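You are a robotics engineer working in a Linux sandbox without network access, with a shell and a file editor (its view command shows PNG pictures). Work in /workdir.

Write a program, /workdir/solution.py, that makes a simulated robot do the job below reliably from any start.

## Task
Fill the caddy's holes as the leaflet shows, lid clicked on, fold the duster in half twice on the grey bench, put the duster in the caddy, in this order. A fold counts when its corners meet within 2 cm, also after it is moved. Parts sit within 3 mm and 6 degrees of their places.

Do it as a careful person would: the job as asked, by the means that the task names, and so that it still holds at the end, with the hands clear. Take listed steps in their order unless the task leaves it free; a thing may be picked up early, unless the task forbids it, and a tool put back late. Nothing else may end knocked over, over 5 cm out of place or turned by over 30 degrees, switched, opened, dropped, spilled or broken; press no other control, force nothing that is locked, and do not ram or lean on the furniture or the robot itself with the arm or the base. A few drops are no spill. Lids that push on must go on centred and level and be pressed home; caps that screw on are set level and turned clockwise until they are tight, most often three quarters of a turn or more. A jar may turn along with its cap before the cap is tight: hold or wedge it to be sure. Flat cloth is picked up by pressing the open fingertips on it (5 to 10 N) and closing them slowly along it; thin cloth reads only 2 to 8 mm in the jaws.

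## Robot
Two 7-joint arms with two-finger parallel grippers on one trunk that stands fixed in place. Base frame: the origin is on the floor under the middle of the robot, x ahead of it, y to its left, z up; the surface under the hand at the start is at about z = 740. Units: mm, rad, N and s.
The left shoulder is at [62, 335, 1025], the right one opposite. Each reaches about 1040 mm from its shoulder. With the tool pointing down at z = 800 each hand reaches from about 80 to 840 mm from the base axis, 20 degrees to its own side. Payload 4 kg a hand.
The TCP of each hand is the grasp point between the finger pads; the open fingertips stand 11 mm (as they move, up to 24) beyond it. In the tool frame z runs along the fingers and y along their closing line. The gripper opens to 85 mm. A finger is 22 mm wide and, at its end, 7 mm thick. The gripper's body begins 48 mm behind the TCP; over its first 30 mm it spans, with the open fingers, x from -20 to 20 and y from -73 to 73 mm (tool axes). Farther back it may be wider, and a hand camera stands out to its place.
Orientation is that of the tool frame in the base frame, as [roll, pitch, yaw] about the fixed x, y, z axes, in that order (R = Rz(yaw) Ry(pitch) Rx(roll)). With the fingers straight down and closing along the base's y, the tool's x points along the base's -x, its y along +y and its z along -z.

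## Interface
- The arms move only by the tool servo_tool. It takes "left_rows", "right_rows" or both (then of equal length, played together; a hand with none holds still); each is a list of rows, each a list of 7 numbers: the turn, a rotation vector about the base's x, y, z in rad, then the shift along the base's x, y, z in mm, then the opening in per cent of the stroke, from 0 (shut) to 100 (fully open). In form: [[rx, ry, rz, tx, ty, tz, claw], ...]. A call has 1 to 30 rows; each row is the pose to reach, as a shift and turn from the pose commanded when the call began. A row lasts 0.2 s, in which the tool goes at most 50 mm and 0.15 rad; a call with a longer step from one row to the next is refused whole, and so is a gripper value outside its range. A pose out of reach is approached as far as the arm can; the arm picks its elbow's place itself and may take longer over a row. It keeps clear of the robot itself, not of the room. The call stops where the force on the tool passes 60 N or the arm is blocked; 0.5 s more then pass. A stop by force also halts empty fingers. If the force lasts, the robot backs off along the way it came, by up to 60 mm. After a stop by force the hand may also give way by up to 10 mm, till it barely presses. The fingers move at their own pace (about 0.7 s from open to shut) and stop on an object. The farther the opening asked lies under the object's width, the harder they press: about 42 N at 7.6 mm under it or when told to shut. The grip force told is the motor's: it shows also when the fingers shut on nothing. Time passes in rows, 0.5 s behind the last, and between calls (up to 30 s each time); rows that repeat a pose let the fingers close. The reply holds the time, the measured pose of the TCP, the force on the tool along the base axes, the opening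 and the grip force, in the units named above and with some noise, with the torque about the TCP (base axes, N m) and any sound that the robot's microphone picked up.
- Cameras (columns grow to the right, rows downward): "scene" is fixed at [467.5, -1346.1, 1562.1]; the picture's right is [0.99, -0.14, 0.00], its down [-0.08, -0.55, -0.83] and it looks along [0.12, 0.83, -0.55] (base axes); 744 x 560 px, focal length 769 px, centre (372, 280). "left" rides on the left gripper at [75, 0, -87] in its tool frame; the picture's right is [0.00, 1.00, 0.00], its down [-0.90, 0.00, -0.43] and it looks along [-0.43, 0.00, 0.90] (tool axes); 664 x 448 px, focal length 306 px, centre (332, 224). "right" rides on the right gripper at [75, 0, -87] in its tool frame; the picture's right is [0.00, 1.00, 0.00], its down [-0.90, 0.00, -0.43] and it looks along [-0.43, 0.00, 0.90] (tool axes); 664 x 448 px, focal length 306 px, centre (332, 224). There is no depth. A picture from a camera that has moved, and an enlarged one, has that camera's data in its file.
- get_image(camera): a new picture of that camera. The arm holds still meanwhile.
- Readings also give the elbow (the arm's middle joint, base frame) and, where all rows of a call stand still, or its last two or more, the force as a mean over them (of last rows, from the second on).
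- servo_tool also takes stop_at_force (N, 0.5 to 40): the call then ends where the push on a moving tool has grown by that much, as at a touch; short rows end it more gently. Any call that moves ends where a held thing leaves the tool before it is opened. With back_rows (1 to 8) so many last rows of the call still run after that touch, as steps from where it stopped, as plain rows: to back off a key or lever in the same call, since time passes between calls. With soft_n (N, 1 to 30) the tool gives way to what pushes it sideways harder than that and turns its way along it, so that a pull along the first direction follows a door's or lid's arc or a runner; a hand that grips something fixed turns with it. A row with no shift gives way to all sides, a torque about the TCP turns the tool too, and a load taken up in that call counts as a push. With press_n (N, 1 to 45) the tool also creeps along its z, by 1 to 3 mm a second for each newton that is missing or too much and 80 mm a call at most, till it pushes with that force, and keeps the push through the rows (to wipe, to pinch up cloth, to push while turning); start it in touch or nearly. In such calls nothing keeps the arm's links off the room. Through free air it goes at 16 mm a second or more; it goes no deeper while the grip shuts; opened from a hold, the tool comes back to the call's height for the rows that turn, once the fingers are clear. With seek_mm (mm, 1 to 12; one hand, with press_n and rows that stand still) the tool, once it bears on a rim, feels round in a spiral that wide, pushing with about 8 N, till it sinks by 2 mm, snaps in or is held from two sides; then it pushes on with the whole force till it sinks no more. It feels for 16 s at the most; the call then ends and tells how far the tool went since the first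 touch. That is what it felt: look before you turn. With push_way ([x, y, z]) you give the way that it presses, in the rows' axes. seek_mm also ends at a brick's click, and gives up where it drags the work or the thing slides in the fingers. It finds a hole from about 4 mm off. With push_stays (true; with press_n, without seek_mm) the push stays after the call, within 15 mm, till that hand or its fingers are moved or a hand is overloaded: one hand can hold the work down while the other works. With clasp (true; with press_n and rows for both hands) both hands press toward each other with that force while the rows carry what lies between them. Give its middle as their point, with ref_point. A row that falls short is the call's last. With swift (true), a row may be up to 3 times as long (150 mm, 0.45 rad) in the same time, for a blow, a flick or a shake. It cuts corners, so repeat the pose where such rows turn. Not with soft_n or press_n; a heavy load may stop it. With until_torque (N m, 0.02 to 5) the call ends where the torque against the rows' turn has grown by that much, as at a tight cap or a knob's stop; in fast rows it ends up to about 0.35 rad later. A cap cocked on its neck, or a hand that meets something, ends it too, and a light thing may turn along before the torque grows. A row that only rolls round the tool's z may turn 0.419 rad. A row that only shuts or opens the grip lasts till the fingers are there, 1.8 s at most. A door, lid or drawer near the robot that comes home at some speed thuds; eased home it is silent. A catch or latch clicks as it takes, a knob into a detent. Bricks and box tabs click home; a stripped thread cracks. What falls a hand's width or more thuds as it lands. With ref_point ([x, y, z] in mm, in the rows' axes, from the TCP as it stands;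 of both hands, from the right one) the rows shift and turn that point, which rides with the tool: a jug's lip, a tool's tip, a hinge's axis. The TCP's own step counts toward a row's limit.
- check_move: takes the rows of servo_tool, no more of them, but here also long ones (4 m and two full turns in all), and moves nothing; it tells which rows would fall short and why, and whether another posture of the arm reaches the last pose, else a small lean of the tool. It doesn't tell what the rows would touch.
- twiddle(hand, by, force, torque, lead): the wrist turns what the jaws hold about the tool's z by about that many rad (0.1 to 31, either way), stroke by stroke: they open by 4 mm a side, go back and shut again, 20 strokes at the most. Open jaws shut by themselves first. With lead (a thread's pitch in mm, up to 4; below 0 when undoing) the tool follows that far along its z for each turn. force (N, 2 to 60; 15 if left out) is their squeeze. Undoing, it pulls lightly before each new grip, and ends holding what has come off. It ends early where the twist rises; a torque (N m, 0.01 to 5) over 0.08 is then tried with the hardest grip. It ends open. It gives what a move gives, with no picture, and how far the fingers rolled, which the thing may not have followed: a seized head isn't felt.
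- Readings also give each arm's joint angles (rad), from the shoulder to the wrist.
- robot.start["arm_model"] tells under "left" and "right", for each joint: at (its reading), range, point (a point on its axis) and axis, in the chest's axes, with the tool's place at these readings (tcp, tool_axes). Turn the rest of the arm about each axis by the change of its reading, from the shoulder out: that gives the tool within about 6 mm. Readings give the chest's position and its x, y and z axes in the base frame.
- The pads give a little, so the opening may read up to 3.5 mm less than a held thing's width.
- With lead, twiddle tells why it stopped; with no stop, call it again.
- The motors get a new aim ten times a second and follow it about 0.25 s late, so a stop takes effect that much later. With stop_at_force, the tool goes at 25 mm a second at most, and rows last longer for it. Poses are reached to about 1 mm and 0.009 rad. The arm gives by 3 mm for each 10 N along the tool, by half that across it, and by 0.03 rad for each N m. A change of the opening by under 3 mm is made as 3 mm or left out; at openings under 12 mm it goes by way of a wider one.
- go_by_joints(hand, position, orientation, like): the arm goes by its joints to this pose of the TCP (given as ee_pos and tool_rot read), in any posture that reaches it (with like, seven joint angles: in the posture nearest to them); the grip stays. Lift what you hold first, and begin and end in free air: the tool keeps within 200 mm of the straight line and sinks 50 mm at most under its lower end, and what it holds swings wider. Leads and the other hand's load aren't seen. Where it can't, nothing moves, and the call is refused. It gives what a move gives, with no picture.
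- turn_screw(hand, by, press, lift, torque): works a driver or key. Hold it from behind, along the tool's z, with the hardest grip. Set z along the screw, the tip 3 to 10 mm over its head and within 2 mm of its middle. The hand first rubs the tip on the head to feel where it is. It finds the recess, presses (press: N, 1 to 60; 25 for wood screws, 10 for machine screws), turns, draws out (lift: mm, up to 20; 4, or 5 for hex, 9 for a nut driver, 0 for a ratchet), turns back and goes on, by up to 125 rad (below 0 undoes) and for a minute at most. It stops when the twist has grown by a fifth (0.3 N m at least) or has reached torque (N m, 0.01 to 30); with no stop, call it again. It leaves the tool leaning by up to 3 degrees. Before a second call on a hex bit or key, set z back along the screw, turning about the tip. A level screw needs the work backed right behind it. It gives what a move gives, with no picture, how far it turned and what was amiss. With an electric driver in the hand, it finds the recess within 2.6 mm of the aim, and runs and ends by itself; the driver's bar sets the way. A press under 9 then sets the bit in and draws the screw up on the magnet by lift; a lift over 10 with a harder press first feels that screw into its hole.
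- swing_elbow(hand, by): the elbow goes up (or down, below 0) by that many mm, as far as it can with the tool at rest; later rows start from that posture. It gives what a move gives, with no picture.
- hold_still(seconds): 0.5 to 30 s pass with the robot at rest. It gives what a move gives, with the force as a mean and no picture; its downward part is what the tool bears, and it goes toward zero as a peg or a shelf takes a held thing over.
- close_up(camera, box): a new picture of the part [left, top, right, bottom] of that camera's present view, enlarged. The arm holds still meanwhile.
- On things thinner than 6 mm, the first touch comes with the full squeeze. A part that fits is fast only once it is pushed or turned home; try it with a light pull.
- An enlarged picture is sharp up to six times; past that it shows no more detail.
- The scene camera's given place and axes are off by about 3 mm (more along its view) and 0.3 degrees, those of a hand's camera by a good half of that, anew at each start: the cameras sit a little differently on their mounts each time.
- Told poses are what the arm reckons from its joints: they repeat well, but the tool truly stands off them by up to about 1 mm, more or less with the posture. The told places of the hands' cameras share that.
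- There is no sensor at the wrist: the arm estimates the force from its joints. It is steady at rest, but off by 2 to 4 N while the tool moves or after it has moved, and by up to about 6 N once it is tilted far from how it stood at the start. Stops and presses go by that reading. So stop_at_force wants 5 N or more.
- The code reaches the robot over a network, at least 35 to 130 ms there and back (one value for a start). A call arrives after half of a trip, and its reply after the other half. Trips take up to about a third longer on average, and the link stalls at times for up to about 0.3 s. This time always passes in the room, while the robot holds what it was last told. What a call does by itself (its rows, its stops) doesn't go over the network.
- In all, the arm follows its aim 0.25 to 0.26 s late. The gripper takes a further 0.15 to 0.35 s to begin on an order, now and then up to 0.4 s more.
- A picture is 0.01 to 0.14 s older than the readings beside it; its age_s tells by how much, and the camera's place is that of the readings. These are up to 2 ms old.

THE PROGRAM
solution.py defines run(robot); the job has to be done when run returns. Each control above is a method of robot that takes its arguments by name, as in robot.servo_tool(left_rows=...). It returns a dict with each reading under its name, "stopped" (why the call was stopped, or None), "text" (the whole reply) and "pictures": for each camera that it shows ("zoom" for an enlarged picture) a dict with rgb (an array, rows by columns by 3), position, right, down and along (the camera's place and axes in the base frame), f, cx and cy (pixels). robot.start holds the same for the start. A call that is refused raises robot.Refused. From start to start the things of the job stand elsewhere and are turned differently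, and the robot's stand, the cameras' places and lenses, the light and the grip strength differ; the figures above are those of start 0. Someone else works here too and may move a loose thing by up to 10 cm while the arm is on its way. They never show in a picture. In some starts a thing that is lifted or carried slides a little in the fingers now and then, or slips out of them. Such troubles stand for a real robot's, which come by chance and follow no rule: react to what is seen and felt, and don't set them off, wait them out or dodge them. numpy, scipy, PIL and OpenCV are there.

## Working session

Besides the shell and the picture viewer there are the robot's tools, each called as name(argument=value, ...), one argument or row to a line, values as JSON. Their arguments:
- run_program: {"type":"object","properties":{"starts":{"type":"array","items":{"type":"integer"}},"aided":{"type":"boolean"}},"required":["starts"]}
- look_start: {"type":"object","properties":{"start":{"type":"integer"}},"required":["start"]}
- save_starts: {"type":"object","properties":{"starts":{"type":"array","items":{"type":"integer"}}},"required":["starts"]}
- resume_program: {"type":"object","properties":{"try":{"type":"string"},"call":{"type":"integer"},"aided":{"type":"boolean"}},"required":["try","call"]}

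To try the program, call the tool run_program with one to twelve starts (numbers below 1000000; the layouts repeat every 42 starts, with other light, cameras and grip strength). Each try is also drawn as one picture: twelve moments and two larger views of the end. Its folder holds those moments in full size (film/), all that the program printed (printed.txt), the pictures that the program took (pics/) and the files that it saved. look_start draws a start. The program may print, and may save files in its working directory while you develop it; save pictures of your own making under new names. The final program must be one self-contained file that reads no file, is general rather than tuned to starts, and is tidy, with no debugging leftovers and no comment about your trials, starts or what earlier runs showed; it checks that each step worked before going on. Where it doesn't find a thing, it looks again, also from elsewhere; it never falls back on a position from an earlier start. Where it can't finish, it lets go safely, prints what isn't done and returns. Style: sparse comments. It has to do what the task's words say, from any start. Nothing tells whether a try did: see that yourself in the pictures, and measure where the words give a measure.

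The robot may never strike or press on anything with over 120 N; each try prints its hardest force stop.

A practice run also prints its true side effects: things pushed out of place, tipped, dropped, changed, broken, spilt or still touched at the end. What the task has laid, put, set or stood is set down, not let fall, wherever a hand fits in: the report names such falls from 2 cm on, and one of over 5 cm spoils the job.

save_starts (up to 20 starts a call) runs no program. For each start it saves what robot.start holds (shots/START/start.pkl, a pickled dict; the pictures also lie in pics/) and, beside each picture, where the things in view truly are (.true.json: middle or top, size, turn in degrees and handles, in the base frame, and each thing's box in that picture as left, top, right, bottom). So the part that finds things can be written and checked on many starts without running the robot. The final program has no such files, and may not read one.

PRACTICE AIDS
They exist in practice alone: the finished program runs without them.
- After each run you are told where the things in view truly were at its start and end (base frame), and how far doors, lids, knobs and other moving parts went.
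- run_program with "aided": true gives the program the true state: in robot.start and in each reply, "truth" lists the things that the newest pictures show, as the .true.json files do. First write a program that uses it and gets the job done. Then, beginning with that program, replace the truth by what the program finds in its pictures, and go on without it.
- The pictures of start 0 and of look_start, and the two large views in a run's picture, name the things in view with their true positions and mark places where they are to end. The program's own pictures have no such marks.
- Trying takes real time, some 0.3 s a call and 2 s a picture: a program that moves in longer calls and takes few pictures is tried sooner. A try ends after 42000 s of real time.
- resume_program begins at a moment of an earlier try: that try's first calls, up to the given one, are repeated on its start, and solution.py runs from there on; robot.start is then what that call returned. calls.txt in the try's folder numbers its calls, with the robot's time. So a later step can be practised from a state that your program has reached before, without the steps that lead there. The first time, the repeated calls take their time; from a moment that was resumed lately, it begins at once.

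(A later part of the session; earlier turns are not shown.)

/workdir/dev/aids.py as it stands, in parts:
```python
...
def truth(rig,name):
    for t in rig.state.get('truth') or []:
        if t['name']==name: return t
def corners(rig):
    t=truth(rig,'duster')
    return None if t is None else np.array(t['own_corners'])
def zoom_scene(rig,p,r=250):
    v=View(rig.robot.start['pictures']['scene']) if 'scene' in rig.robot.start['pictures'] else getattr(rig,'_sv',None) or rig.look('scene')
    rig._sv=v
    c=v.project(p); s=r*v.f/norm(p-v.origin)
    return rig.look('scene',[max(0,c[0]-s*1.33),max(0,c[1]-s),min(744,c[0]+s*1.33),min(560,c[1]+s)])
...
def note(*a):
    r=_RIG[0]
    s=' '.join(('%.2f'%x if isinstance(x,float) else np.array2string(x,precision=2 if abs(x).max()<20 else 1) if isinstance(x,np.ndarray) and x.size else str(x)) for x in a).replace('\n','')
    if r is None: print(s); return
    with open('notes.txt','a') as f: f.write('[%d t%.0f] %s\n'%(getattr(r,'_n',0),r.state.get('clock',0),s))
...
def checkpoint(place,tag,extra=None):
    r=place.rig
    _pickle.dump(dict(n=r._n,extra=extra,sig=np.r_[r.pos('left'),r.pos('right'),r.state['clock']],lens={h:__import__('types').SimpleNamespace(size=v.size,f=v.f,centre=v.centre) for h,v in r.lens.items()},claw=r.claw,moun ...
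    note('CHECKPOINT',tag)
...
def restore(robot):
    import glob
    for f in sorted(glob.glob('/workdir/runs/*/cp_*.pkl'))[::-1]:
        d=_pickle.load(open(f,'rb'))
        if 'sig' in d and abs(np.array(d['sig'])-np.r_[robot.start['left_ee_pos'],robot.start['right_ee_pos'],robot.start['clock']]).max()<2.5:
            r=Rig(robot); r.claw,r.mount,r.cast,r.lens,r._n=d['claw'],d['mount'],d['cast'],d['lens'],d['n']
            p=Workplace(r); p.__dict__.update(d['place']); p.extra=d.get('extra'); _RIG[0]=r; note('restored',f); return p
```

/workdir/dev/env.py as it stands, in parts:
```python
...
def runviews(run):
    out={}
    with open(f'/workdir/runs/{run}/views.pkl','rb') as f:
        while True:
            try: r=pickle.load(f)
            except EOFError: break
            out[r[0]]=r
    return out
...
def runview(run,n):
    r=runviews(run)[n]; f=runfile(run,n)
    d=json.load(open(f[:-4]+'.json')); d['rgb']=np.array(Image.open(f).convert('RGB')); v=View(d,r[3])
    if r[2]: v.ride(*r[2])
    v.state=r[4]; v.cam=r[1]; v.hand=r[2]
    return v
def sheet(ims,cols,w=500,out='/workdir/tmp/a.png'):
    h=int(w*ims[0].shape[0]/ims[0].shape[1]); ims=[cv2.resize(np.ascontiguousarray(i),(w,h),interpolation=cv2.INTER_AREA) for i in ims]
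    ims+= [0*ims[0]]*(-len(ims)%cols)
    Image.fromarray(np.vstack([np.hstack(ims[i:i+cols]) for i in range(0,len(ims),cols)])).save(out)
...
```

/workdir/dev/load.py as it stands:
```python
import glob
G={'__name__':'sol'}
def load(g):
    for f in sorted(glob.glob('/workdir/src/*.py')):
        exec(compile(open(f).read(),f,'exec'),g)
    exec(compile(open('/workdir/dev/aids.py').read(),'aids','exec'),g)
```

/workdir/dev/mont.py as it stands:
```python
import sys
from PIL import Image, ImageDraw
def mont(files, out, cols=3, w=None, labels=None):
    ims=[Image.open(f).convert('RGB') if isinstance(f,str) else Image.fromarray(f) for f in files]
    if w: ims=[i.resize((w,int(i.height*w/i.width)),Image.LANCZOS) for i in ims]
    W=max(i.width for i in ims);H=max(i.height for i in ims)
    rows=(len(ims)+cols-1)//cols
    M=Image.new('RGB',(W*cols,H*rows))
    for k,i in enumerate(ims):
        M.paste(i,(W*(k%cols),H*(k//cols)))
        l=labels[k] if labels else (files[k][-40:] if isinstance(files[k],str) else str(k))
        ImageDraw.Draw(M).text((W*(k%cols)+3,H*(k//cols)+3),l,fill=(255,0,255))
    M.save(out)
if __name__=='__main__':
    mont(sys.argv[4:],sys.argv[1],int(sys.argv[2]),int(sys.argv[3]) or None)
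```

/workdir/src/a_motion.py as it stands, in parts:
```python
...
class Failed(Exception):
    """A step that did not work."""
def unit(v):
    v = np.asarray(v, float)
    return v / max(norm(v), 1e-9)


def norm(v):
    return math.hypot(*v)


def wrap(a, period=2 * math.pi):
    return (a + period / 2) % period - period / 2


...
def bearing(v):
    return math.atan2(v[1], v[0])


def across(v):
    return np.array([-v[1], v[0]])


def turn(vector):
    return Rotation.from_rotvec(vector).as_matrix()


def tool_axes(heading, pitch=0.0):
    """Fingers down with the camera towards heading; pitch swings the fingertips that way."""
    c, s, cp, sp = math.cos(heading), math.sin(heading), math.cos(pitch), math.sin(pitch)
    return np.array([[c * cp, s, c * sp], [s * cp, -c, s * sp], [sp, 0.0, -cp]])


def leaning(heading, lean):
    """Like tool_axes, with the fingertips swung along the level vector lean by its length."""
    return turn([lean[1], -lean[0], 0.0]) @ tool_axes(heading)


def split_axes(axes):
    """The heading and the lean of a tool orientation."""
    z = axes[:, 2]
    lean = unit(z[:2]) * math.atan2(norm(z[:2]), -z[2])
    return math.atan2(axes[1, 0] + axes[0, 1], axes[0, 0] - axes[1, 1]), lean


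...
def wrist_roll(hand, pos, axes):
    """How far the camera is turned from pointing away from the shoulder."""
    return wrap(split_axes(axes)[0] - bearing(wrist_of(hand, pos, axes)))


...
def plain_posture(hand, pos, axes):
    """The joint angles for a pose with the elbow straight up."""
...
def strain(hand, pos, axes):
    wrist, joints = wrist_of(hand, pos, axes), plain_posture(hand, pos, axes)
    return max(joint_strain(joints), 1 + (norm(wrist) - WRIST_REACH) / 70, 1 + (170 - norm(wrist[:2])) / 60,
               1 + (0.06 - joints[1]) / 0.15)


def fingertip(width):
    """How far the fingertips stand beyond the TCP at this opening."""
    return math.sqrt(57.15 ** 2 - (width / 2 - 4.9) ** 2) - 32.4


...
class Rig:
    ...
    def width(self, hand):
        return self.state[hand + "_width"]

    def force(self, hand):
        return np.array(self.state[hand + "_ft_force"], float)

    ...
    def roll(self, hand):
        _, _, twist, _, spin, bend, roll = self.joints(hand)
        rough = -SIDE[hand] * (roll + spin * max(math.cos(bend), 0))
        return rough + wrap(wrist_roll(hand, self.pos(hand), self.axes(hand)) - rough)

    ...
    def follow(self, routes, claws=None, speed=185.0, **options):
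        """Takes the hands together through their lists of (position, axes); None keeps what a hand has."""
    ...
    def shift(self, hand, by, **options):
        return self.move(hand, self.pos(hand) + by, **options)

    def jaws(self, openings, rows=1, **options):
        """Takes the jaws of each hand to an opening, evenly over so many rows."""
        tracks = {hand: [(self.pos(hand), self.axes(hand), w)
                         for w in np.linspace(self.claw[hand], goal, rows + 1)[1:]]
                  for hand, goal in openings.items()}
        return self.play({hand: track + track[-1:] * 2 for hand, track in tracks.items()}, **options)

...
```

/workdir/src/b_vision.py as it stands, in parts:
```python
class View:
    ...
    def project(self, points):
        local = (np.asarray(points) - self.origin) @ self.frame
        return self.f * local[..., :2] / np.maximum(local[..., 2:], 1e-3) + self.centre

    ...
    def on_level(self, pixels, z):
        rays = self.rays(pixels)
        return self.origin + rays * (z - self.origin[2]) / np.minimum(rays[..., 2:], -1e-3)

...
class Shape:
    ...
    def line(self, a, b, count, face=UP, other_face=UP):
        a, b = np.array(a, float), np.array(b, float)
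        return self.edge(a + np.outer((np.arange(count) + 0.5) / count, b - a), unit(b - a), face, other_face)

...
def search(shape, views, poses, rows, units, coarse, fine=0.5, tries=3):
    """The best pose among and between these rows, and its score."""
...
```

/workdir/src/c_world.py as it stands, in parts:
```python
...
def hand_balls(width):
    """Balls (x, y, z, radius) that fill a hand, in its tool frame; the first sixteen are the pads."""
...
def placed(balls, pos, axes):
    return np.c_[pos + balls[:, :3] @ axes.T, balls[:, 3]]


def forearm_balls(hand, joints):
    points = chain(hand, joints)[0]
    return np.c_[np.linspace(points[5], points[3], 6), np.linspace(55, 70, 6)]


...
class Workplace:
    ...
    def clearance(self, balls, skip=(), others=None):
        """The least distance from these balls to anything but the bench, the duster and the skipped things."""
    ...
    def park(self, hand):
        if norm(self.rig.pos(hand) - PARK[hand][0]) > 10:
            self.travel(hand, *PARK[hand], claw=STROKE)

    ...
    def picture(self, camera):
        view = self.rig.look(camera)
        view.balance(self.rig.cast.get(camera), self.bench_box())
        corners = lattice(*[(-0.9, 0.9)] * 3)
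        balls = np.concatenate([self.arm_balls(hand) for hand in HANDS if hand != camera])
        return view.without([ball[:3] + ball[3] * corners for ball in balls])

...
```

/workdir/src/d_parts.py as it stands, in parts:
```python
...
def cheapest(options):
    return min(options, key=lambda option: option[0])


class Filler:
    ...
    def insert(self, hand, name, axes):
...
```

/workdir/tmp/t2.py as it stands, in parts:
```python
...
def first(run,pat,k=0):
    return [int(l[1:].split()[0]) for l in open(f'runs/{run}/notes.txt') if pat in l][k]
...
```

View /workdir/tmp/a.png

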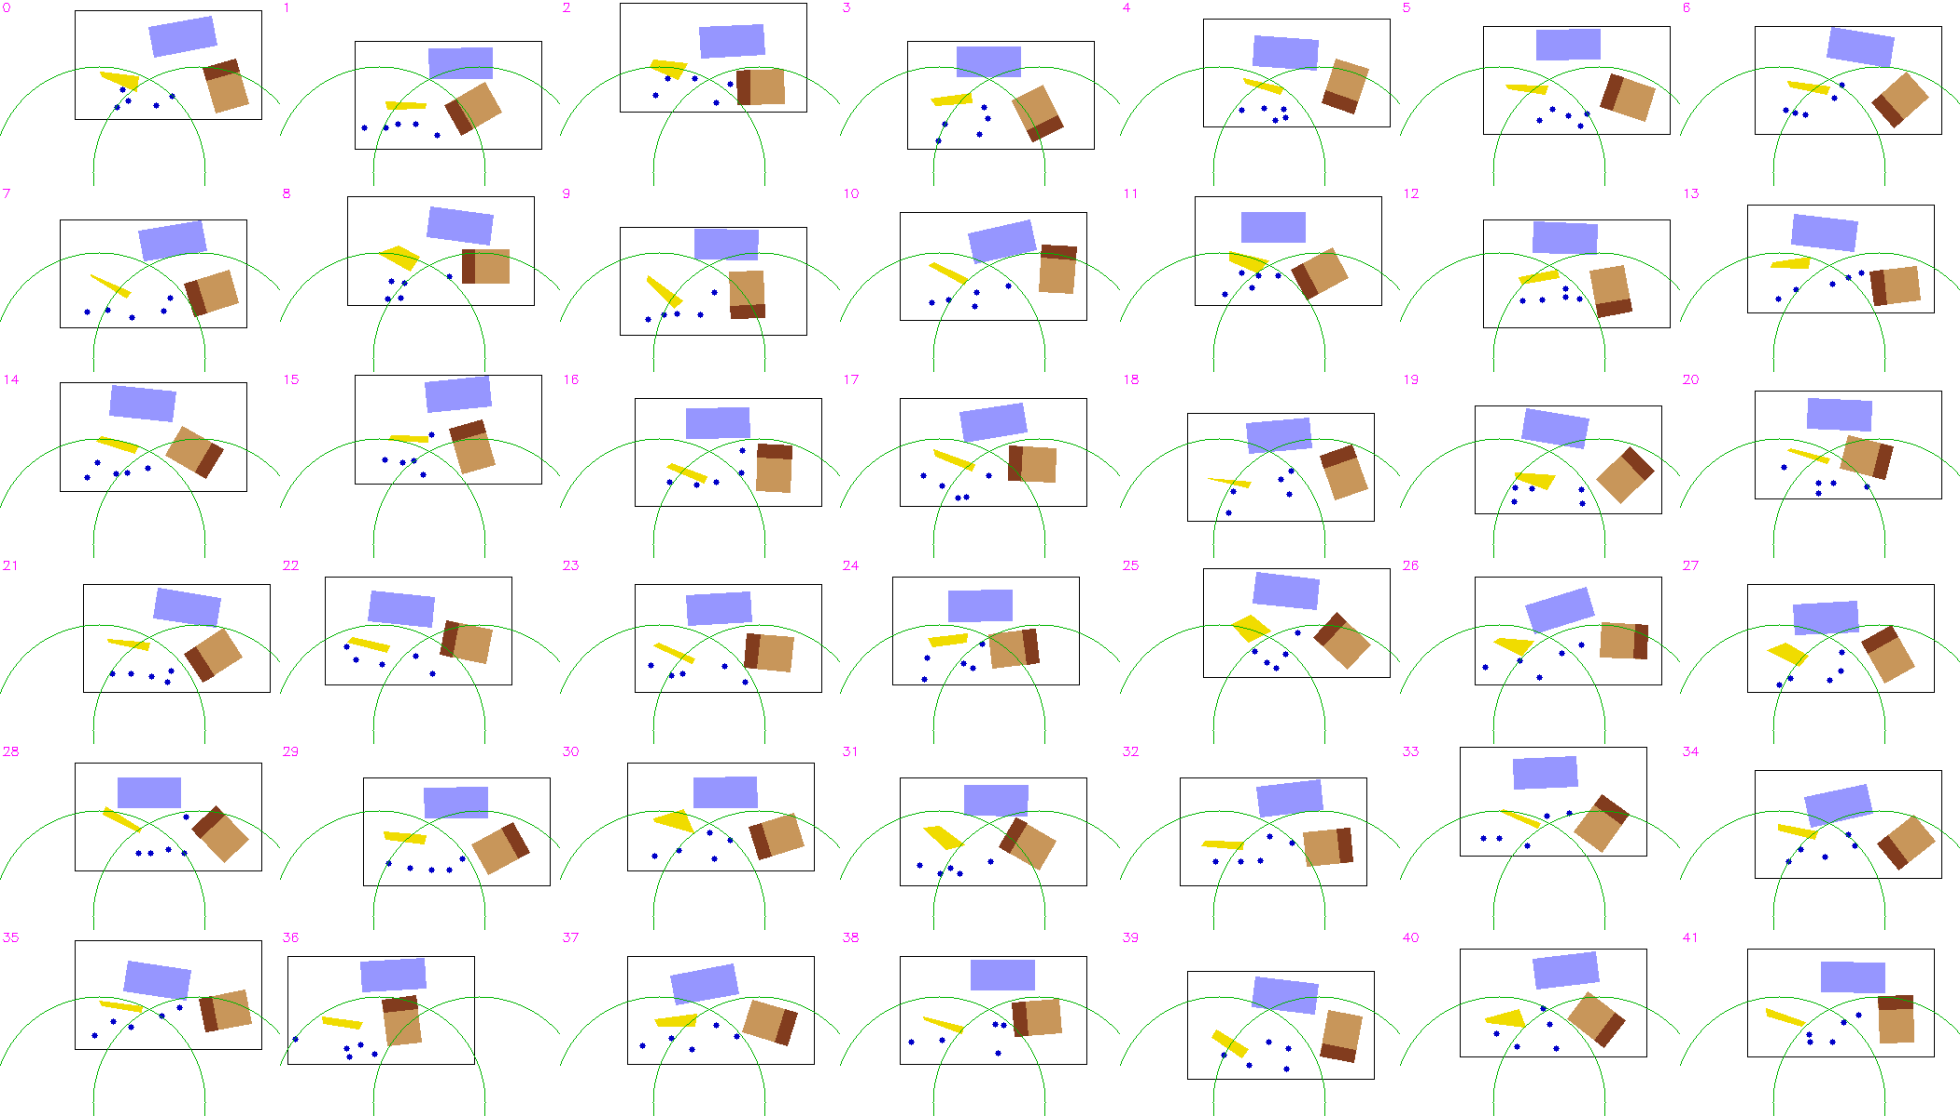

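```bash
cd /workdir; cat > src/e_outline.py <<'E'
CLOTH = 300.0
CLOTH_Z = BENCH_Z + 1.5


class Outline:
    """The duster's outline on the bench: anticlockwise points 2 mm apart round what all views show as yellow."""

    def __init__(self, views, middle, z=CLOTH_Z):
        steps = np.arange(-380, 380.0)
        places = at(middle, z) + np.dstack([*np.meshgrid(steps, steps), np.zeros((len(steps),) * 2)])
        pixels = [view.project(places).astype(np.float32) for view in views]
        seen = np.array([cv2.remap(view.open, p, None, cv2.INTER_LINEAR) > 0.99 for view, p in zip(views, pixels)])
        yellow = np.array([cv2.remap(view.yellow().astype(np.float32), p, None, cv2.INTER_LINEAR) for view, p in zip(views, pixels)])
        cover = cv2.GaussianBlur(np.where(seen, yellow, 1).min(0) * seen.any(0), (0, 0), 1.5) > 0.5
        contours = cv2.findContours(cover.astype(np.uint8), cv2.RETR_EXTERNAL, cv2.CHAIN_APPROX_NONE)[0]
        if not contours or max(map(cv2.contourArea, contours)) < 3000:
            raise Failed("the duster is not in sight")
        columns, rows = max(contours, key=cv2.contourArea)[::-1, 0].T
        self.views = views
        self.whole = ndimage.minimum_filter(seen.any(0), 9, mode="constant")[rows, columns].all()
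        rough = ndimage.gaussian_filter1d(places[rows, columns, :2], 1.5, axis=0, mode="wrap")
        run = np.r_[0, np.cumsum(np.linalg.norm(np.diff(rough, axis=0), axis=1))]
        self.points = np.stack([np.interp(np.arange(0, run[-1], 2), run, axis) for axis in rough.T], 1)
        moments = cv2.moments(self.points.astype(np.float32))
        self.area = moments["m00"]
        self.middle = np.array([moments["m10"], moments["m01"]]) / self.area

    def arm(self, index, first, last):
        """A point, the direction and the roughness of the stretch from first to last millimetre after a point."""
        some = self.points.take(index + np.arange(first // 2, last // 2, np.sign(last - first)), 0, mode="wrap")
        _, spread, directions = np.linalg.svd(some - some.mean(0), full_matrices=False)
        return some.mean(0), directions[0] * np.sign(directions[0] @ (some[-1] - some[0])), spread[1] / math.sqrt(len(some))

    def tips(self):
        """The points that stick out, as (point, outward bearing, angle, roughness)."""
        before, after = (np.roll(self.points, k, 0) - self.points for k in (9, -9))
        angles = (np.arctan2(*before.T[::-1]) - np.arctan2(*after.T[::-1])) % (2 * math.pi)
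        found = []
        for index in np.flatnonzero((angles < 2.25) & (angles == ndimage.minimum_filter1d(angles, 21, mode="wrap"))):
            (_, back, rough), (_, ahead, rougher) = self.arm(index, -4, -44), self.arm(index, 4, 44)
            found.append((self.points[index], bearing(-back - ahead), (bearing(back) - bearing(ahead)) % (2 * math.pi), max(rough, rougher)))
        return found
E
cat > src/f_cloth.py <<'E'
DOWN = [0, 0, -1]
PINCH = 44.0


def tip_pose(tip, axes, width=2.0):
    """The pose of a hand whose fingertips are at a point."""
    return tip - fingertip(width) * axes[:, 2] + (8 * abs(axes[2, 0]) + (width / 2 + 6) * abs(axes[2, 1])) * UP, axes


class Cloth:
    """Handles the duster."""

    def __init__(self, place):
        self.place, self.rig = place, place.rig
        self.middle = place.heap.mean(0)

    def tip(self, hand):
        return self.rig.pos(hand) + fingertip(self.rig.width(hand)) * self.rig.axes(hand)[:, 2]

    def lookout(self, hand, point):
        options = []
        for back, height in itertools.product(np.arange(0, 500, 40), (440, 380)):
            camera = at(point + [-30, 150 * SIDE[hand]], BENCH_Z + height)
            camera[:2] -= back * unit((camera - SHOULDER[hand])[:2])
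            sight = unit(at(point, BENCH_Z) - camera)
            axes = turn(np.cross(-UP, sight)) @ tool_axes(bearing(camera - SHOULDER[hand]) / 2, 0.2)
            pos = camera - axes @ CAMERA_AT
            options.append((back / 100 - height / 100 + 30 * max(strain(hand, pos, axes) - 0.7, 0), pos, axes))
        return cheapest(options)[1:]

    def look(self):
        self.rig.follow({hand: [self.lookout(hand, self.middle)] for hand in HANDS}, dict.fromkeys(HANDS, STROKE))
        outline = Outline([self.place.picture(hand) for hand in HANDS], self.middle)
        self.middle = outline.middle
        return outline

    def stances(self, hand, tip, headings, pitches=(0, 0.2, -0.2, 0.4, -0.4, 0.6, -0.6, 0.8)):
        """The ways to set a hand's fingertips on the bench, as (cost, axes, balls), the cheapest first."""
        found = []
        for heading, pitch in itertools.product(headings, pitches):
            pos, axes = tip_pose(at(tip, BENCH_Z), tool_axes(heading, pitch), PINCH)
            effort = max(strain(hand, pos, axes), strain(hand, pos + 80 * UP, axes))
            if effort < 1:
                balls = np.r_[placed(hand_balls(PINCH), pos, axes), forearm_balls(hand, plain_posture(hand, pos, axes))]
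                room = self.place.clearance(balls)
                if room > 3:
                    found.append((1.5 * effort ** 2 + 2 * abs(pitch) + 0.2 * abs(wrist_roll(hand, pos, axes)) + max(0, 15 - room) / 6, axes, balls))
        return sorted(found, key=lambda option: option[0])

    def grip_plan(self, grips):
        """The cost and the tool axes for pinches, each given as a point and the bearing of the closing line."""
        choices = [self.stances(hand, tip, (line + math.pi / 2, line - math.pi / 2)) for hand, (tip, line) in grips.items()]
        for chosen in sorted(itertools.product(*choices), key=lambda some: sum(option[0] for option in some)):
            if len(chosen) == 1 or gap(chosen[0][2], chosen[1][2]) > 35:
                return sum(option[0] for option in chosen), {hand: (grips[hand][0], option[1]) for hand, option in zip(grips, chosen)}
        return math.inf, None

    def pinch(self, plan, opening=PINCH, force=7):
        rig = self.rig
        openings = dict.fromkeys(plan, opening)
        for height, speed in ((80, 185), (7, 70), (1.5, 14)):
            rig.follow({hand: [tip_pose(at(tip, BENCH_Z + height), axes, opening)] for hand, (tip, axes) in plan.items()}, openings, speed)
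        rig.jaws(openings, 2, press_n=force, push_way=DOWN)
        note("pressed", *[np.r_[self.tip(h)[2], rig.force(h)[2]] for h in plan])
        rig.jaws(dict.fromkeys(plan, 0), 10, press_n=force, push_way=DOWN)
        note("pinched", *[np.r_[self.tip(h), rig.force(h)[2], rig.width(h)] for h in plan])

    def carrying(self, hand, tip, heading):
        """The pose that leans least and brings the fingertips easily to a point."""
        outward = unit((tip - SHOULDER[hand])[:2])
        poses = [(abs(lean), tip_pose(tip, leaning(heading, lean * outward))) for lean in np.arange(-0.4, 1.2, 0.1)]
        return cheapest([(lean + 2 * strain(hand, *pose) ** 4, pose) for lean, pose in poses])[1]

    def sweep(self, paths, speed=130, **options):
        return self.rig.follow({hand: [self.carrying(hand, *stop) for stop in path] for hand, path in paths.items()}, speed=speed, **options)


def gap(balls, others):
    return float((np.linalg.norm(balls[:, None, :3] - others[:, :3], axis=2) - others[:, 3] - balls[:, 3:]).min())
E
cat >> dev/aids.py <<'E'
def cnote(c,tag):
    t=truth(c.rig,'duster'); k=np.array(t['own_corners'])
    note(tag,k.astype(int).tolist(),'sides',[int(norm(k[i]-k[i-1])) for i in range(4)],'open',t['lies_open'],'top',t['top_z'],'w',c.rig.width('left'),c.rig.width('right'))
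def startno():
    import os,re
    return int(re.search(r'start(\d+)',os.getcwd()).group(1))
E
cat > solution.py <<'E'
import os; os.environ['OPENBLAS_NUM_THREADS']='1'
import sys; sys.path.insert(0,'/workdir/dev')
import load; load.load(globals())
def hd(c,h): return split_axes(c.rig.axes(h))[0]
def single(c,spot,tip):
    rig=c.rig; h='left'
    cost,plan=c.grip_plan({h:(tip[0]-30*way(tip[1]),tip[1])})
    if plan is None: return note('noplan')
    c.place.park('right')
    c.pinch(plan)
    p=c.tip(h); a=spot+[0,-220]; b=spot+[0,220]
    c.sweep({h:[(at(p,950),hd(c,h)),(at(spot,1190),0),(at(a,1190),0)]})
    cnote(c,'hang')
    c.sweep({h:[(at(a,1130),0),(at(b-[0,60],780),0),(at(b,745),0)]},110)
    rig.jaws({h:50},3); rig.shift(h,at([0,40],15),speed=60); rig.shift(h,80*UP)
def double(c,spot,t1,t2,d):
    rig=c.rig
    if t1[0][1]<t2[0][1]: t1,t2=t2,t1
    cost,plan=cheapest([c.grip_plan({h:(t[0]-30*way(t[1]),t[1]) for h,t in zip(HANDS,ts)}) for ts in ((t1,t2),)])
    if plan is None: return note('noplan2')
    c.pinch(plan)
    s=across(d)*np.sign(across(d)[1])
    heads={h:min((bearing(d+SIDE[h]*s)+k*math.pi/2 for k in (1,-1)),key=lambda a:abs(wrap(a))) for h in HANDS}
    P=lambda h,u,z,w=115:(at(spot+u*d+SIDE[h]*w*s,z),heads[h])
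    c.sweep({h:[(at(c.tip(h),900),hd(c,h)),P(h,-100,1070,95)] for h in HANDS})
    for w in (105,112,118,124,130):
        f0=rig.force('left')-rig.force('right')
        c.sweep({h:[P(h,-100,1070,w)] for h in HANDS},40)
        f=rig.force('left')-rig.force('right')
        if w==105: fb=f
        note('stretch',w,rig.force('left'),rig.force('right'))
        if (fb-f)[:2]@s>6: break
    cnote(c,'hang2'); zoom_scene(rig,at(spot,900),300)
    c.sweep({h:[P(h,-170,1050,w),P(h,-160,990,w),P(h,50,775,w),P(h,120,745,w)] for h in HANDS},110)
    cnote(c,'laid2')
    rig.jaws(dict.fromkeys(HANDS,44),4)
    rig.follow({h:[(rig.pos(h)+at(35*(d+SIDE[h]*s),8),None),(rig.pos(h)+at(35*(d+SIDE[h]*s),80),None)] for h in HANDS},speed=60)
    return True
def run(robot):
    place=restore(robot); c=Cloth(place); rig=c.rig
    spot=np.array([place.bench[0]-360+205,110.])
    for i in range(6):
        o=c.look(); k=corners(rig); cnote(c,'LOOK %d area %.2f'%(i,o.area/9e4))
        tips=o.tips()
        ids=[int(np.argmin(np.linalg.norm(k[:,:2]-t[0],axis=1))) for t in tips]
        ds=[norm(k[j,:2]-t[0]) for j,t in zip(ids,tips)]
        note('tips',[(j,int(e),int(math.degrees(t[2])),round(float(t[3]),1)) for j,e,t in zip(ids,ds,tips)])
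        if o.area>0.95*9e4: checkpoint(place,'flat',c.middle); break
        pairs=[(ds[a]+ds[b]+30*abs(tips[a][2]-1.57)+30*abs(tips[b][2]-1.57),a,b) for a in range(len(tips)) for b in range(a) if (ids[a]-ids[b])%2 and max(ds[a],ds[b])<25 and norm(tips[a][0]-tips[b][0])>110]
        for _,a,b in sorted(pairs):
            if double(c,spot,tips[a],tips[b],np.array([-1.,0])): break
        else:
            single(c,spot,max(tips,key=lambda t:norm(t[0]-o.middle)-0.3*(t[0]-o.middle)[1]))
E
```

```text
(no output)
```

resume_program(
  try="015_start29",
  call=199,
  aided=true,
)

```text
start 29: the program ran to its end; ended at 611 s after 100 calls; force stops 0; side effects: none; picture: runs/016_start29/film.png
truly, at the start (base frame, mm): wooden caddy middle [512.0, -475.0, 757.0], turned 29.0 degrees; blue polish can middle [410.0, 270.0, 761.0], turned 39.0 degrees; white lime stick middle [367.0, -131.0, 768.0], turned 9.0 degrees; red rouge bar middle [380.0, 129.0, 771.0], turned 127.0 degrees; dabbing brush middle [371.0, -18.0, 781.0], turned 119.0 degrees; can lid middle [441.0, -221.0, 745.0], turned -161.0 degrees; duster middle [606.0, 173.0, 757.0], its own corners [[640.0, 261.0, 741.0], [615.0, 169.0, 741.0], [561.0, 26.0, 741.0], [699.0, 137.0, 741.0]], 23% lying open; grey bench top [625.0, -180.0, 740.0], turned -90.0 degrees; caddy top [492.0, -439.0, 746.0], turned 29.0 degrees; leaflet middle [817.0, -178.0, 873.0], turned -89.0 degrees
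truly, at the end (base frame, mm): wooden caddy middle [512.0, -476.0, 757.0], turned 29.0 degrees; blue polish can middle [503.0, -610.0, 767.0], turned -43.0 degrees; white lime stick middle [561.0, -578.0, 774.0], turned 10.0 degrees; red rouge bar middle [605.0, -555.0, 777.0], turned 29.0 degrees; dabbing brush middle [645.0, -531.0, 787.0], turned 103.0 degrees; can lid middle [503.0, -610.0, 786.0], turned -142.0 degrees; duster middle [471.0, 170.0, 747.0], its own corners [[567.0, -10.0, 741.0], [459.0, 149.0, 741.0], [497.0, 351.0, 744.0], [445.0, 113.0, 743.0]], 40% lying open; grey bench top [625.0, -180.0, 740.0], turned -90.0 degrees; caddy top [492.0, -439.0, 746.0], turned 29.0 degrees
```

resume_program(
  try="013_start22",
  call=104,
  aided=true,
)

```text
start 22: the program ran to its end; ended at 434 s after 95 calls; force stops 0; side effects: none; picture: runs/017_start22/film.png
truly, at the start (base frame, mm): wooden caddy middle [648.0, -244.0, 757.0], turned 169.0 degrees; blue polish can middle [436.0, -24.0, 761.0], turned -41.0 degrees; white lime stick middle [500.0, 312.0, 768.0], turned 35.0 degrees; red rouge bar middle [617.0, 547.0, 771.0], turned 176.0 degrees; dabbing brush middle [553.0, 90.0, 781.0], turned -27.0 degrees; can lid middle [531.0, 485.0, 745.0], turned 34.0 degrees; duster middle [647.0, 411.0, 761.0], its own corners [[676.0, 514.0, 747.0], [655.0, 421.0, 741.0], [595.0, 276.0, 741.0], [669.0, 373.0, 765.0]], 19% lying open; grey bench top [725.0, 70.0, 740.0], turned -90.0 degrees; caddy top [640.0, -285.0, 746.0], turned 169.0 degrees; leaflet middle [866.0, 181.0, 873.0], turned -98.0 degrees
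truly, at the end (base frame, mm): wooden caddy middle [648.0, -244.0, 757.0], turned 169.0 degrees; blue polish can middle [743.0, -147.0, 767.0], turned -51.0 degrees; white lime stick middle [679.0, -134.0, 774.0], turned -37.0 degrees; red rouge bar middle [628.0, -124.0, 777.0], turned 169.0 degrees; dabbing brush middle [582.0, -116.0, 787.0], turned -86.0 degrees; can lid middle [743.0, -147.0, 786.0], turned 8.0 degrees; duster middle [513.0, 126.0, 748.0], its own corners [[608.0, 161.0, 765.0], [678.0, 54.0, 760.0], [419.0, 43.0, 748.0], [453.0, 240.0, 758.0]], 53% lying open; grey bench top [725.0, 70.0, 740.0], turned -90.0 degrees; caddy top [640.0, -285.0, 746.0], turned 169.0 degrees; leaflet middle [866.0, 181.0, 873.0], turned -98.0 degrees
```

```bash
cd /workdir; cat >> dev/env.py <<'E'
def looks(run,cams=('left',),r=260,mark=True):
    ims=[]
    for n,rec in sorted(runviews(run).items()):
        if rec[1] not in cams: continue
        v=runview(run,n); t=[t for t in v.state.get('truth') or [] if t['name']=='duster']
        if rec[1]=='scene':
            h=v.rgb.shape[0]; im=cv2.resize(v.rgb[:,(v.rgb.shape[1]-h)//2:][:,:h],(520,520))
        else:
            y=v.yellow()
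            if y.sum()<800: continue
            c=v.on_level(np.argwhere(y).mean(0)[::-1],742) if not t else t[0]['centre']
            s=np.linspace(r,-r,520); P=at(c,742)+np.dstack([*np.meshgrid(s,s,indexing='ij'),np.zeros((520,520))])
            im=cv2.remap(v.rgb,v.project(P).astype(np.float32),None,cv2.INTER_CUBIC)
            if t and mark:
                for i,k in enumerate(t[0]['own_corners']):
                    q=v.on_level(v.project(np.array(k)),742); cv2.circle(im,(int(260-(q[1]-c[1])*260/r),int(260-(q[0]-c[0])*260/r)),4,[(255,0,0),(0,160,0),(0,0,255),(255,255,255)][i],-1)
        cv2.putText(im,'%s %d'%(run,n),(4,22),0,0.7,(255,0,255),2); ims.append(im)
    return ims
E
cut -c1-170 runs/016_start29/notes.txt | grep -v "pressed"; python3 - <<'E'
exec(open('/workdir/dev/env.py').read())
sheet(looks('016_start29',('left','scene'))+looks('017_start22',('left','scene')),6,310)
E
```

```text
[199 t359] restored /workdir/runs/015_start29/cp_filled.pkl
[202 t362] LOOK 0 area 0.23 [[640, 261, 741], [615, 169, 741], [561, 26, 741], [699, 137, 741]] sides [137, 95, 152, 177] open 0.23 top 801.00 w 84.80 85.10
[202 t362] tips [(2, 35, 98, 0.5), (3, 2, 83, 1.0), (0, 37, 94, 1.4), (0, 67, 109, 1.1), (2, 17, 77, 0.5)]
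[207 t385] pinched [667.3 134.8 745.    7.2   2.6] [573.9  49.5 742.1   6.9   3.5]
[208 t390]   >> the left forearm leant on something, up to 10 N | stops so far: 1 | stopped in row 25 (right hand): the arm was blocked (hand on the other arm); the comma
[209 t392]   >> the left forearm leant on something, up to 77 N | hardest press of base, trunk or arm so far: 82 N | stops so far: 2 | stopped in row 6 (right hand): the 
[209 t392] stretch 105 [0.3 0.4 0.1] [-0.2  3.2  3.5]
[210 t393]   >> the right wrist leant on something, up to 75 N | hardest press of base, trunk or arm so far: 87 N | stops so far: 3 | stopped in row 3 (right hand): the a
[210 t393] stretch 112 [-1.5 -1.8  0.1] [-1.2  2.  -2.1]
[211 t394]   >> the left forearm leant on something, up to 87 N | hardest press of base, trunk or arm so far: 95 N | stops so far: 4 | stopped in row 1 (right hand): the 
[211 t394] stretch 118 [-2.2 -1.9  1.3] [0.3 0.8 0.6]
[212 t395]   >> the left forearm leant on something, up to 60 N | stops so far: 5 | stopped in row 3 (right hand): the arm was blocked (hand on the other arm); the comman
[212 t395] stretch 124 [-1.5 -2.8  0.7] [1.4 1.6 1. ]
[213 t396]   >> the right wrist leant on something, up to 51 N | stops so far: 6 | stopped in row 2 (right hand): the arm was blocked (hand on the other arm); the command
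[213 t396] stretch 130 [ 0.5 -2.1  0.5] [0.9 2.  1.1]
[213 t396] hang2 [[727, 163, 830], [550, 73, 741], [454, 21, 975], [643, 165, 1016]] sides [204, 217, 258, 241] open 0.17 top 1065.00 w 1.90 1.90
[216 t399]   >> the right wrist leant on something, up to 5 N | stops so far: 7 | stopped in row 13 (left hand): the arm was blocked; the commanded pose is now the measur
[216 t399] laid2 [[706, 195, 841], [654, 60, 764], [550, 57, 972], [652, 148, 1046]] sides [217, 163, 232, 155] open 0.15 top 1087.00 w 2.60 1.60
[221 t409] LOOK 1 area 0.22 [[690, 199, 745], [641, 55, 741], [552, 13, 742], [691, 132, 741]] sides [67, 152, 98, 182] open 0.24 top 813.00 w 85.10 85.10
[221 t409] tips [(1, 66, 86, 2.1), (1, 34, 199, 3.3), (3, 2, 108, 1.9), (0, 3, 56, 2.1), (0, 130, 92, 0.7), (2, 77, 90, 0.8), (2, 3, 22, 1.8)]
[226 t430] pinched [660.3 126.8 740.8   7.1   1.9] [583.4  15.8 743.4   6.1   0. ]
[228 t435] stretch 105 [-1.  -0.8  1.1] [0.3 0.9 1.2]
[229 t436] stretch 112 [-0.3 -0.3  0.7] [1.  0.4 1.4]
[230 t437] stretch 118 [-1.8 -0.5  0.2] [0.  1.5 1.4]
[231 t438] stretch 124 [ 0.5 -1.8  1.2] [0.5 1.6 1.2]
[232 t438] stretch 130 [ 0.6 -1.9 -0.6] [0.  0.5 0.5]
[232 t438] hang2 [[673, 282, 833], [553, 157, 741], [473, 249, 844], [574, 239, 1051]] sides [243, 196, 159, 230] open 0.16 top 1082.00 w 1.90 0.00
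[234 t444] laid2 [[585, 295, 742], [533, 166, 741], [501, 250, 741], [364, 230, 743]] sides [230, 139, 89, 138] open 0.45 top 776.00 w 1.90 0.00
[239 t453] LOOK 2 area 0.50 [[585, 295, 742], [533, 166, 742], [500, 249, 741], [354, 244, 741]] sides [236, 139, 89, 146] open 0.47 top 776.00 w 85.10 85.10
[239 t453] tips [(1, 75, 79, 1.0), (0, 65, 147, 2.9), (0, 52, 91, 0.5), (2, 77, 156, 1.9), (3, 69, 60, 1.9), (3, 56, 93, 1.0)]
[245 t472] pinched [563.  130.2 741.4   7.1   2.9]
[246 t478] hang [[502, -79, 927], [481, -141, 1158], [431, -139, 1019], [472, -78, 873]] sides [61, 240, 147, 163] open 0.16 top 1209.00 w 2.60 85.10
[254 t494] LOOK 3 area 0.35 [[498, 66, 741], [497, 262, 750], [410, 203, 755], [475, 98, 741]] sides [39, 196, 105, 124] open 0.34 top 774.00 w 85.10 85.10
[254 t494] tips [(0, 3, 89, 0.5), (1, 92, 103, 1.3), (3, 95, 95, 0.2)]
[260 t511] pinched [482.4  94.5 742.5   7.1   1.6]
[261 t517] hang [[446, -118, 1183], [532, -122, 908], [411, -128, 827], [480, -59, 944]] sides [248, 288, 145, 152] open 0.11 top 1199.00 w 1.60 85.10
[269 t533] LOOK 4 area 0.42 [[473, 318, 779], [555, 93, 741], [412, -27, 741], [472, 122, 740]] sides [199, 242, 186, 160] open 0.42 top 784.00 w 85.10 85.10
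[269 t533] tips [(2, 30, 89, 3.1), (1, 13, 52, 0.8), (0, 20, 84, 2.1), (2, 2, 77, 2.7)]
[274 t549] pinched [530.4 100.1 741.8   9.    1.9] [429.9   0.7 741.5   6.3   1.6]
[276 t554] stretch 105 [-1.4 -1.3 -0.4] [-0.3  2.4 -0.1]
[277 t554] stretch 112 [ 0.7 -2.1  1.3] [ 0.   2.4 -0.2]
[278 t555] stretch 118 [-0.2 -0.2 -0.4] [ 0.3  2.3 -0.8]
[279 t556] stretch 124 [-0.4 -2.7  0.8] [-0.1  3.2 -0.1]
[280 t557] stretch 130 [ 0.5 -4.9 -0.1] [-0.3  5.5 -0.3]
[280 t557] hang2 [[589, 272, 854], [579, 207, 1062], [605, -32, 1054], [564, -22, 872]] sides [295, 218, 240, 186] open 0.19 top 1094.00 w 1.90 1.60
[282 t562] laid2 [[601, 235, 741], [360, 209, 744], [402, -29, 746], [493, -28, 741]] sides [284, 242, 241, 91] open 0.71 top 773.00 w 1.90 1.60
[287 t573] LOOK 5 area 0.76 [[601, 235, 741], [370, 205, 744], [408, -21, 742], [493, -28, 741]] sides [284, 232, 229, 85] open 0.71 top 771.00 w 85.10 84.80
[287 t573] tips [(2, 42, 127, 2.9), (0, 2, 97, 0.7), (2, 77, 95, 0.6)]
[293 t592] pinched [379.1 -13.2 741.    7.    3.8]
[294 t598] hang [[514, -170, 823], [463, -93, 917], [501, -92, 1213], [500, -142, 972]] sides [152, 131, 298, 246] open 0.11 top 1217.00 w 1.90 84.80
```

View /workdir/tmp/a.png

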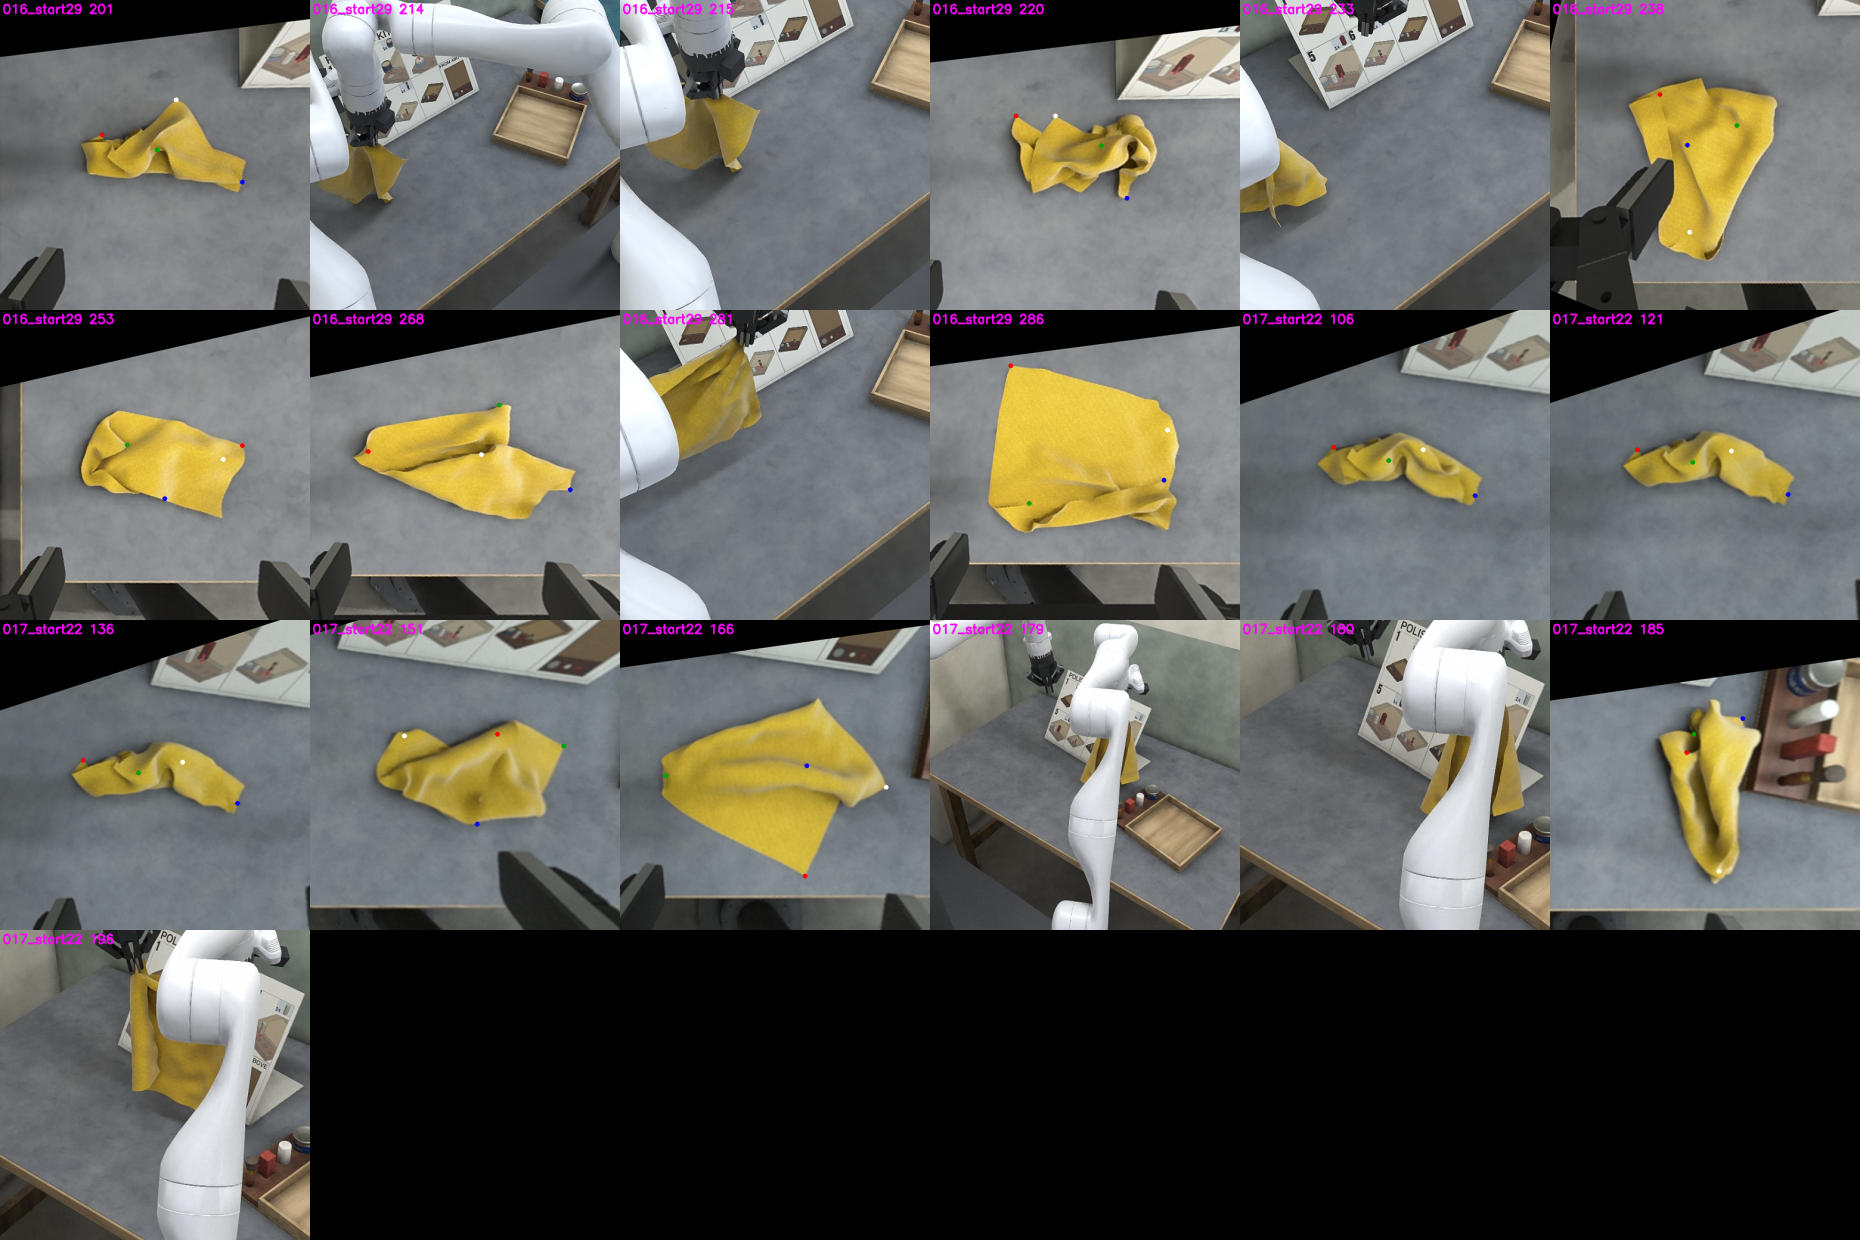

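```bash
cd /workdir; tail -1 runs/016_start29/trace.txt | cut -c1-40;  tail -1 runs/017_start22/trace.txt | cut -c1-40; ls -l --time-style=full-iso runs/016_start29/solution.py runs/016_start29/film.png runs/017_start22/film.png | cut -c30-; grep -v "tips\|LOOK" runs/017_start22/notes.txt | cut -c1-160 | grep -v "stretch 1[01]"; grep -n "press_n" runs/017_start22/trace.txt | head -4 | cut -c1-200
```

```text
299 t611.0 (851s) servo_tool {'left_rows
199 t433.6 (636s) servo_tool {'left_rows
512 1970-01-01 00:00:00.000000000 +0000 runs/016_start29/film.png
864 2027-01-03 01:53:24.692621801 +0000 runs/016_start29/solution.py
559 1970-01-01 00:00:00.000000000 +0000 runs/017_start22/film.png
[104 t179] restored /workdir/runs/013_start22/cp_filled.pkl
[112 t196] pressed [742.1   7.4]
[113 t204] pinched [615.5 296.9 742.3   6.9   0. ]
[114 t211] hang [[676, 514, 741], [655, 421, 741], [600, 261, 741], [671, 364, 760]] sides [151, 95, 169, 126] open 0.20 top 802.00 w 0.00 85.30
[127 t239] pressed [742.2   7.4]
[128 t248] pinched [621.2 284.7 742.2   7.4   4.1]
[129 t250]   >> stopped in row 5 (left hand): the held thing left the tool; the commanded pose is now the measured one
[129 t250] hang [[676, 514, 741], [655, 421, 741], [603, 255, 741], [670, 355, 760]] sides [160, 95, 173, 121] open 0.21 top 800.00 w 0.00 85.30
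[142 t283] pressed [742.    7.7]
[143 t289] pinched [625.7 275.8 742.2   6.9   1.7]
[144 t295] hang [[619, -95, 884], [603, -149, 866], [554, -115, 1030], [610, -169, 1136]] sides [262, 59, 174, 131] open 0.14 top 1209.00 w 1.70 85.30
[157 t325] pressed [741.    7.3]
[158 t329] pinched [628.5  53.  740.7   6.9   2. ]
[159 t335] hang [[530, -137, 917], [574, -117, 1184], [574, -73, 954], [619, -133, 809]] sides [140, 271, 234, 163] open 0.14 top 1212.00 w 2.00 85.30
[171 t359] pressed [740.9   8.2] [742.5   6.5]
[172 t369] pinched [435.  116.7 740.6   7.3   0. ] [565.4   4.5 742.2   6.9   2.3]
[177 t379] stretch 124 [-1.5 -0.9  0. ] [-0.7  1.5 -0.1]
[178 t380] stretch 130 [-0.3 -1.1  0.8] [-0.3  1.3  0.6]
[178 t380] hang2 [[596, 15, 820], [691, 24, 764], [648, -72, 843], [667, -22, 1049]] sides [242, 110, 131, 212] open 0.18 top 1089.00 w 0.00 2.30
[181 t385] laid2 [[636, 23, 742], [661, 22, 759], [689, -73, 741], [446, -15, 741]] sides [193, 30, 100, 249] open 0.28 top 793.00 w 0.00 2.30
[190 t403] pressed [742.5   6.9] [742.7   6.7]
[191 t411] pinched [457.  -27.7 743.7   7.3   2. ] [657.1 -53.6 742.2   6.5   4.1]
[195 t421] hang2 [[651, 146, 874], [675, 31, 805], [652, 35, 1071], [696, 217, 1069]] sides [212, 136, 267, 187] open 0.15 top 1099.00 w 2.00 2.00
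[197 t426] laid2 [[614, 164, 768], [690, 62, 758], [432, 29, 750], [483, 220, 740]] sides [145, 127, 260, 197] open 0.50 top 781.00 w 3.50 2.00
8:112 t195.9 (138s) servo_tool {'left_rows': 4, 'press_n': 7, 'push_way': [0, 0, -1]} l [614.8 295.5 764. ] hd18 lean[-0.  0.] w45.2 F[-1.  -1.   7.4] J[-0.1  0.9 -0.2  1.4  0.3  0.8 -0.6]  C[[676, 51
9:113 t204.3 (166s) servo_tool {'left_rows': 12, 'press_n': 7, 'push_way': [0, 0, -1]} l [615.4 296.7 766.8] hd19 lean[0. 0.] w0.0 F[ 0.5 -0.1  6.9] J[-0.1  0.9 -0.2  1.4  0.3  0.8 -0.6]  C[[676, 514,
23:127 t239.3 (193s) servo_tool {'left_rows': 4, 'press_n': 7, 'push_way': [0, 0, -1]} l [620.1 283.9 764.2] hd21 lean[0. 0.] w44.7 F[-2.4 -0.4  7.4] J[-0.1  0.9 -0.3  1.4  0.3  0.8 -0.6]  C[[676, 514
24:128 t248.4 (228s) servo_tool {'left_rows': 12, 'press_n': 7, 'push_way': [0, 0, -1]} l [621.  284.7 766.9] hd21 lean[0. 0.] w4.1 F[-1.7  0.7  7.4] J[-0.1  0.9 -0.3  1.4  0.3  0.8 -0.6]  C[[676, 514
```

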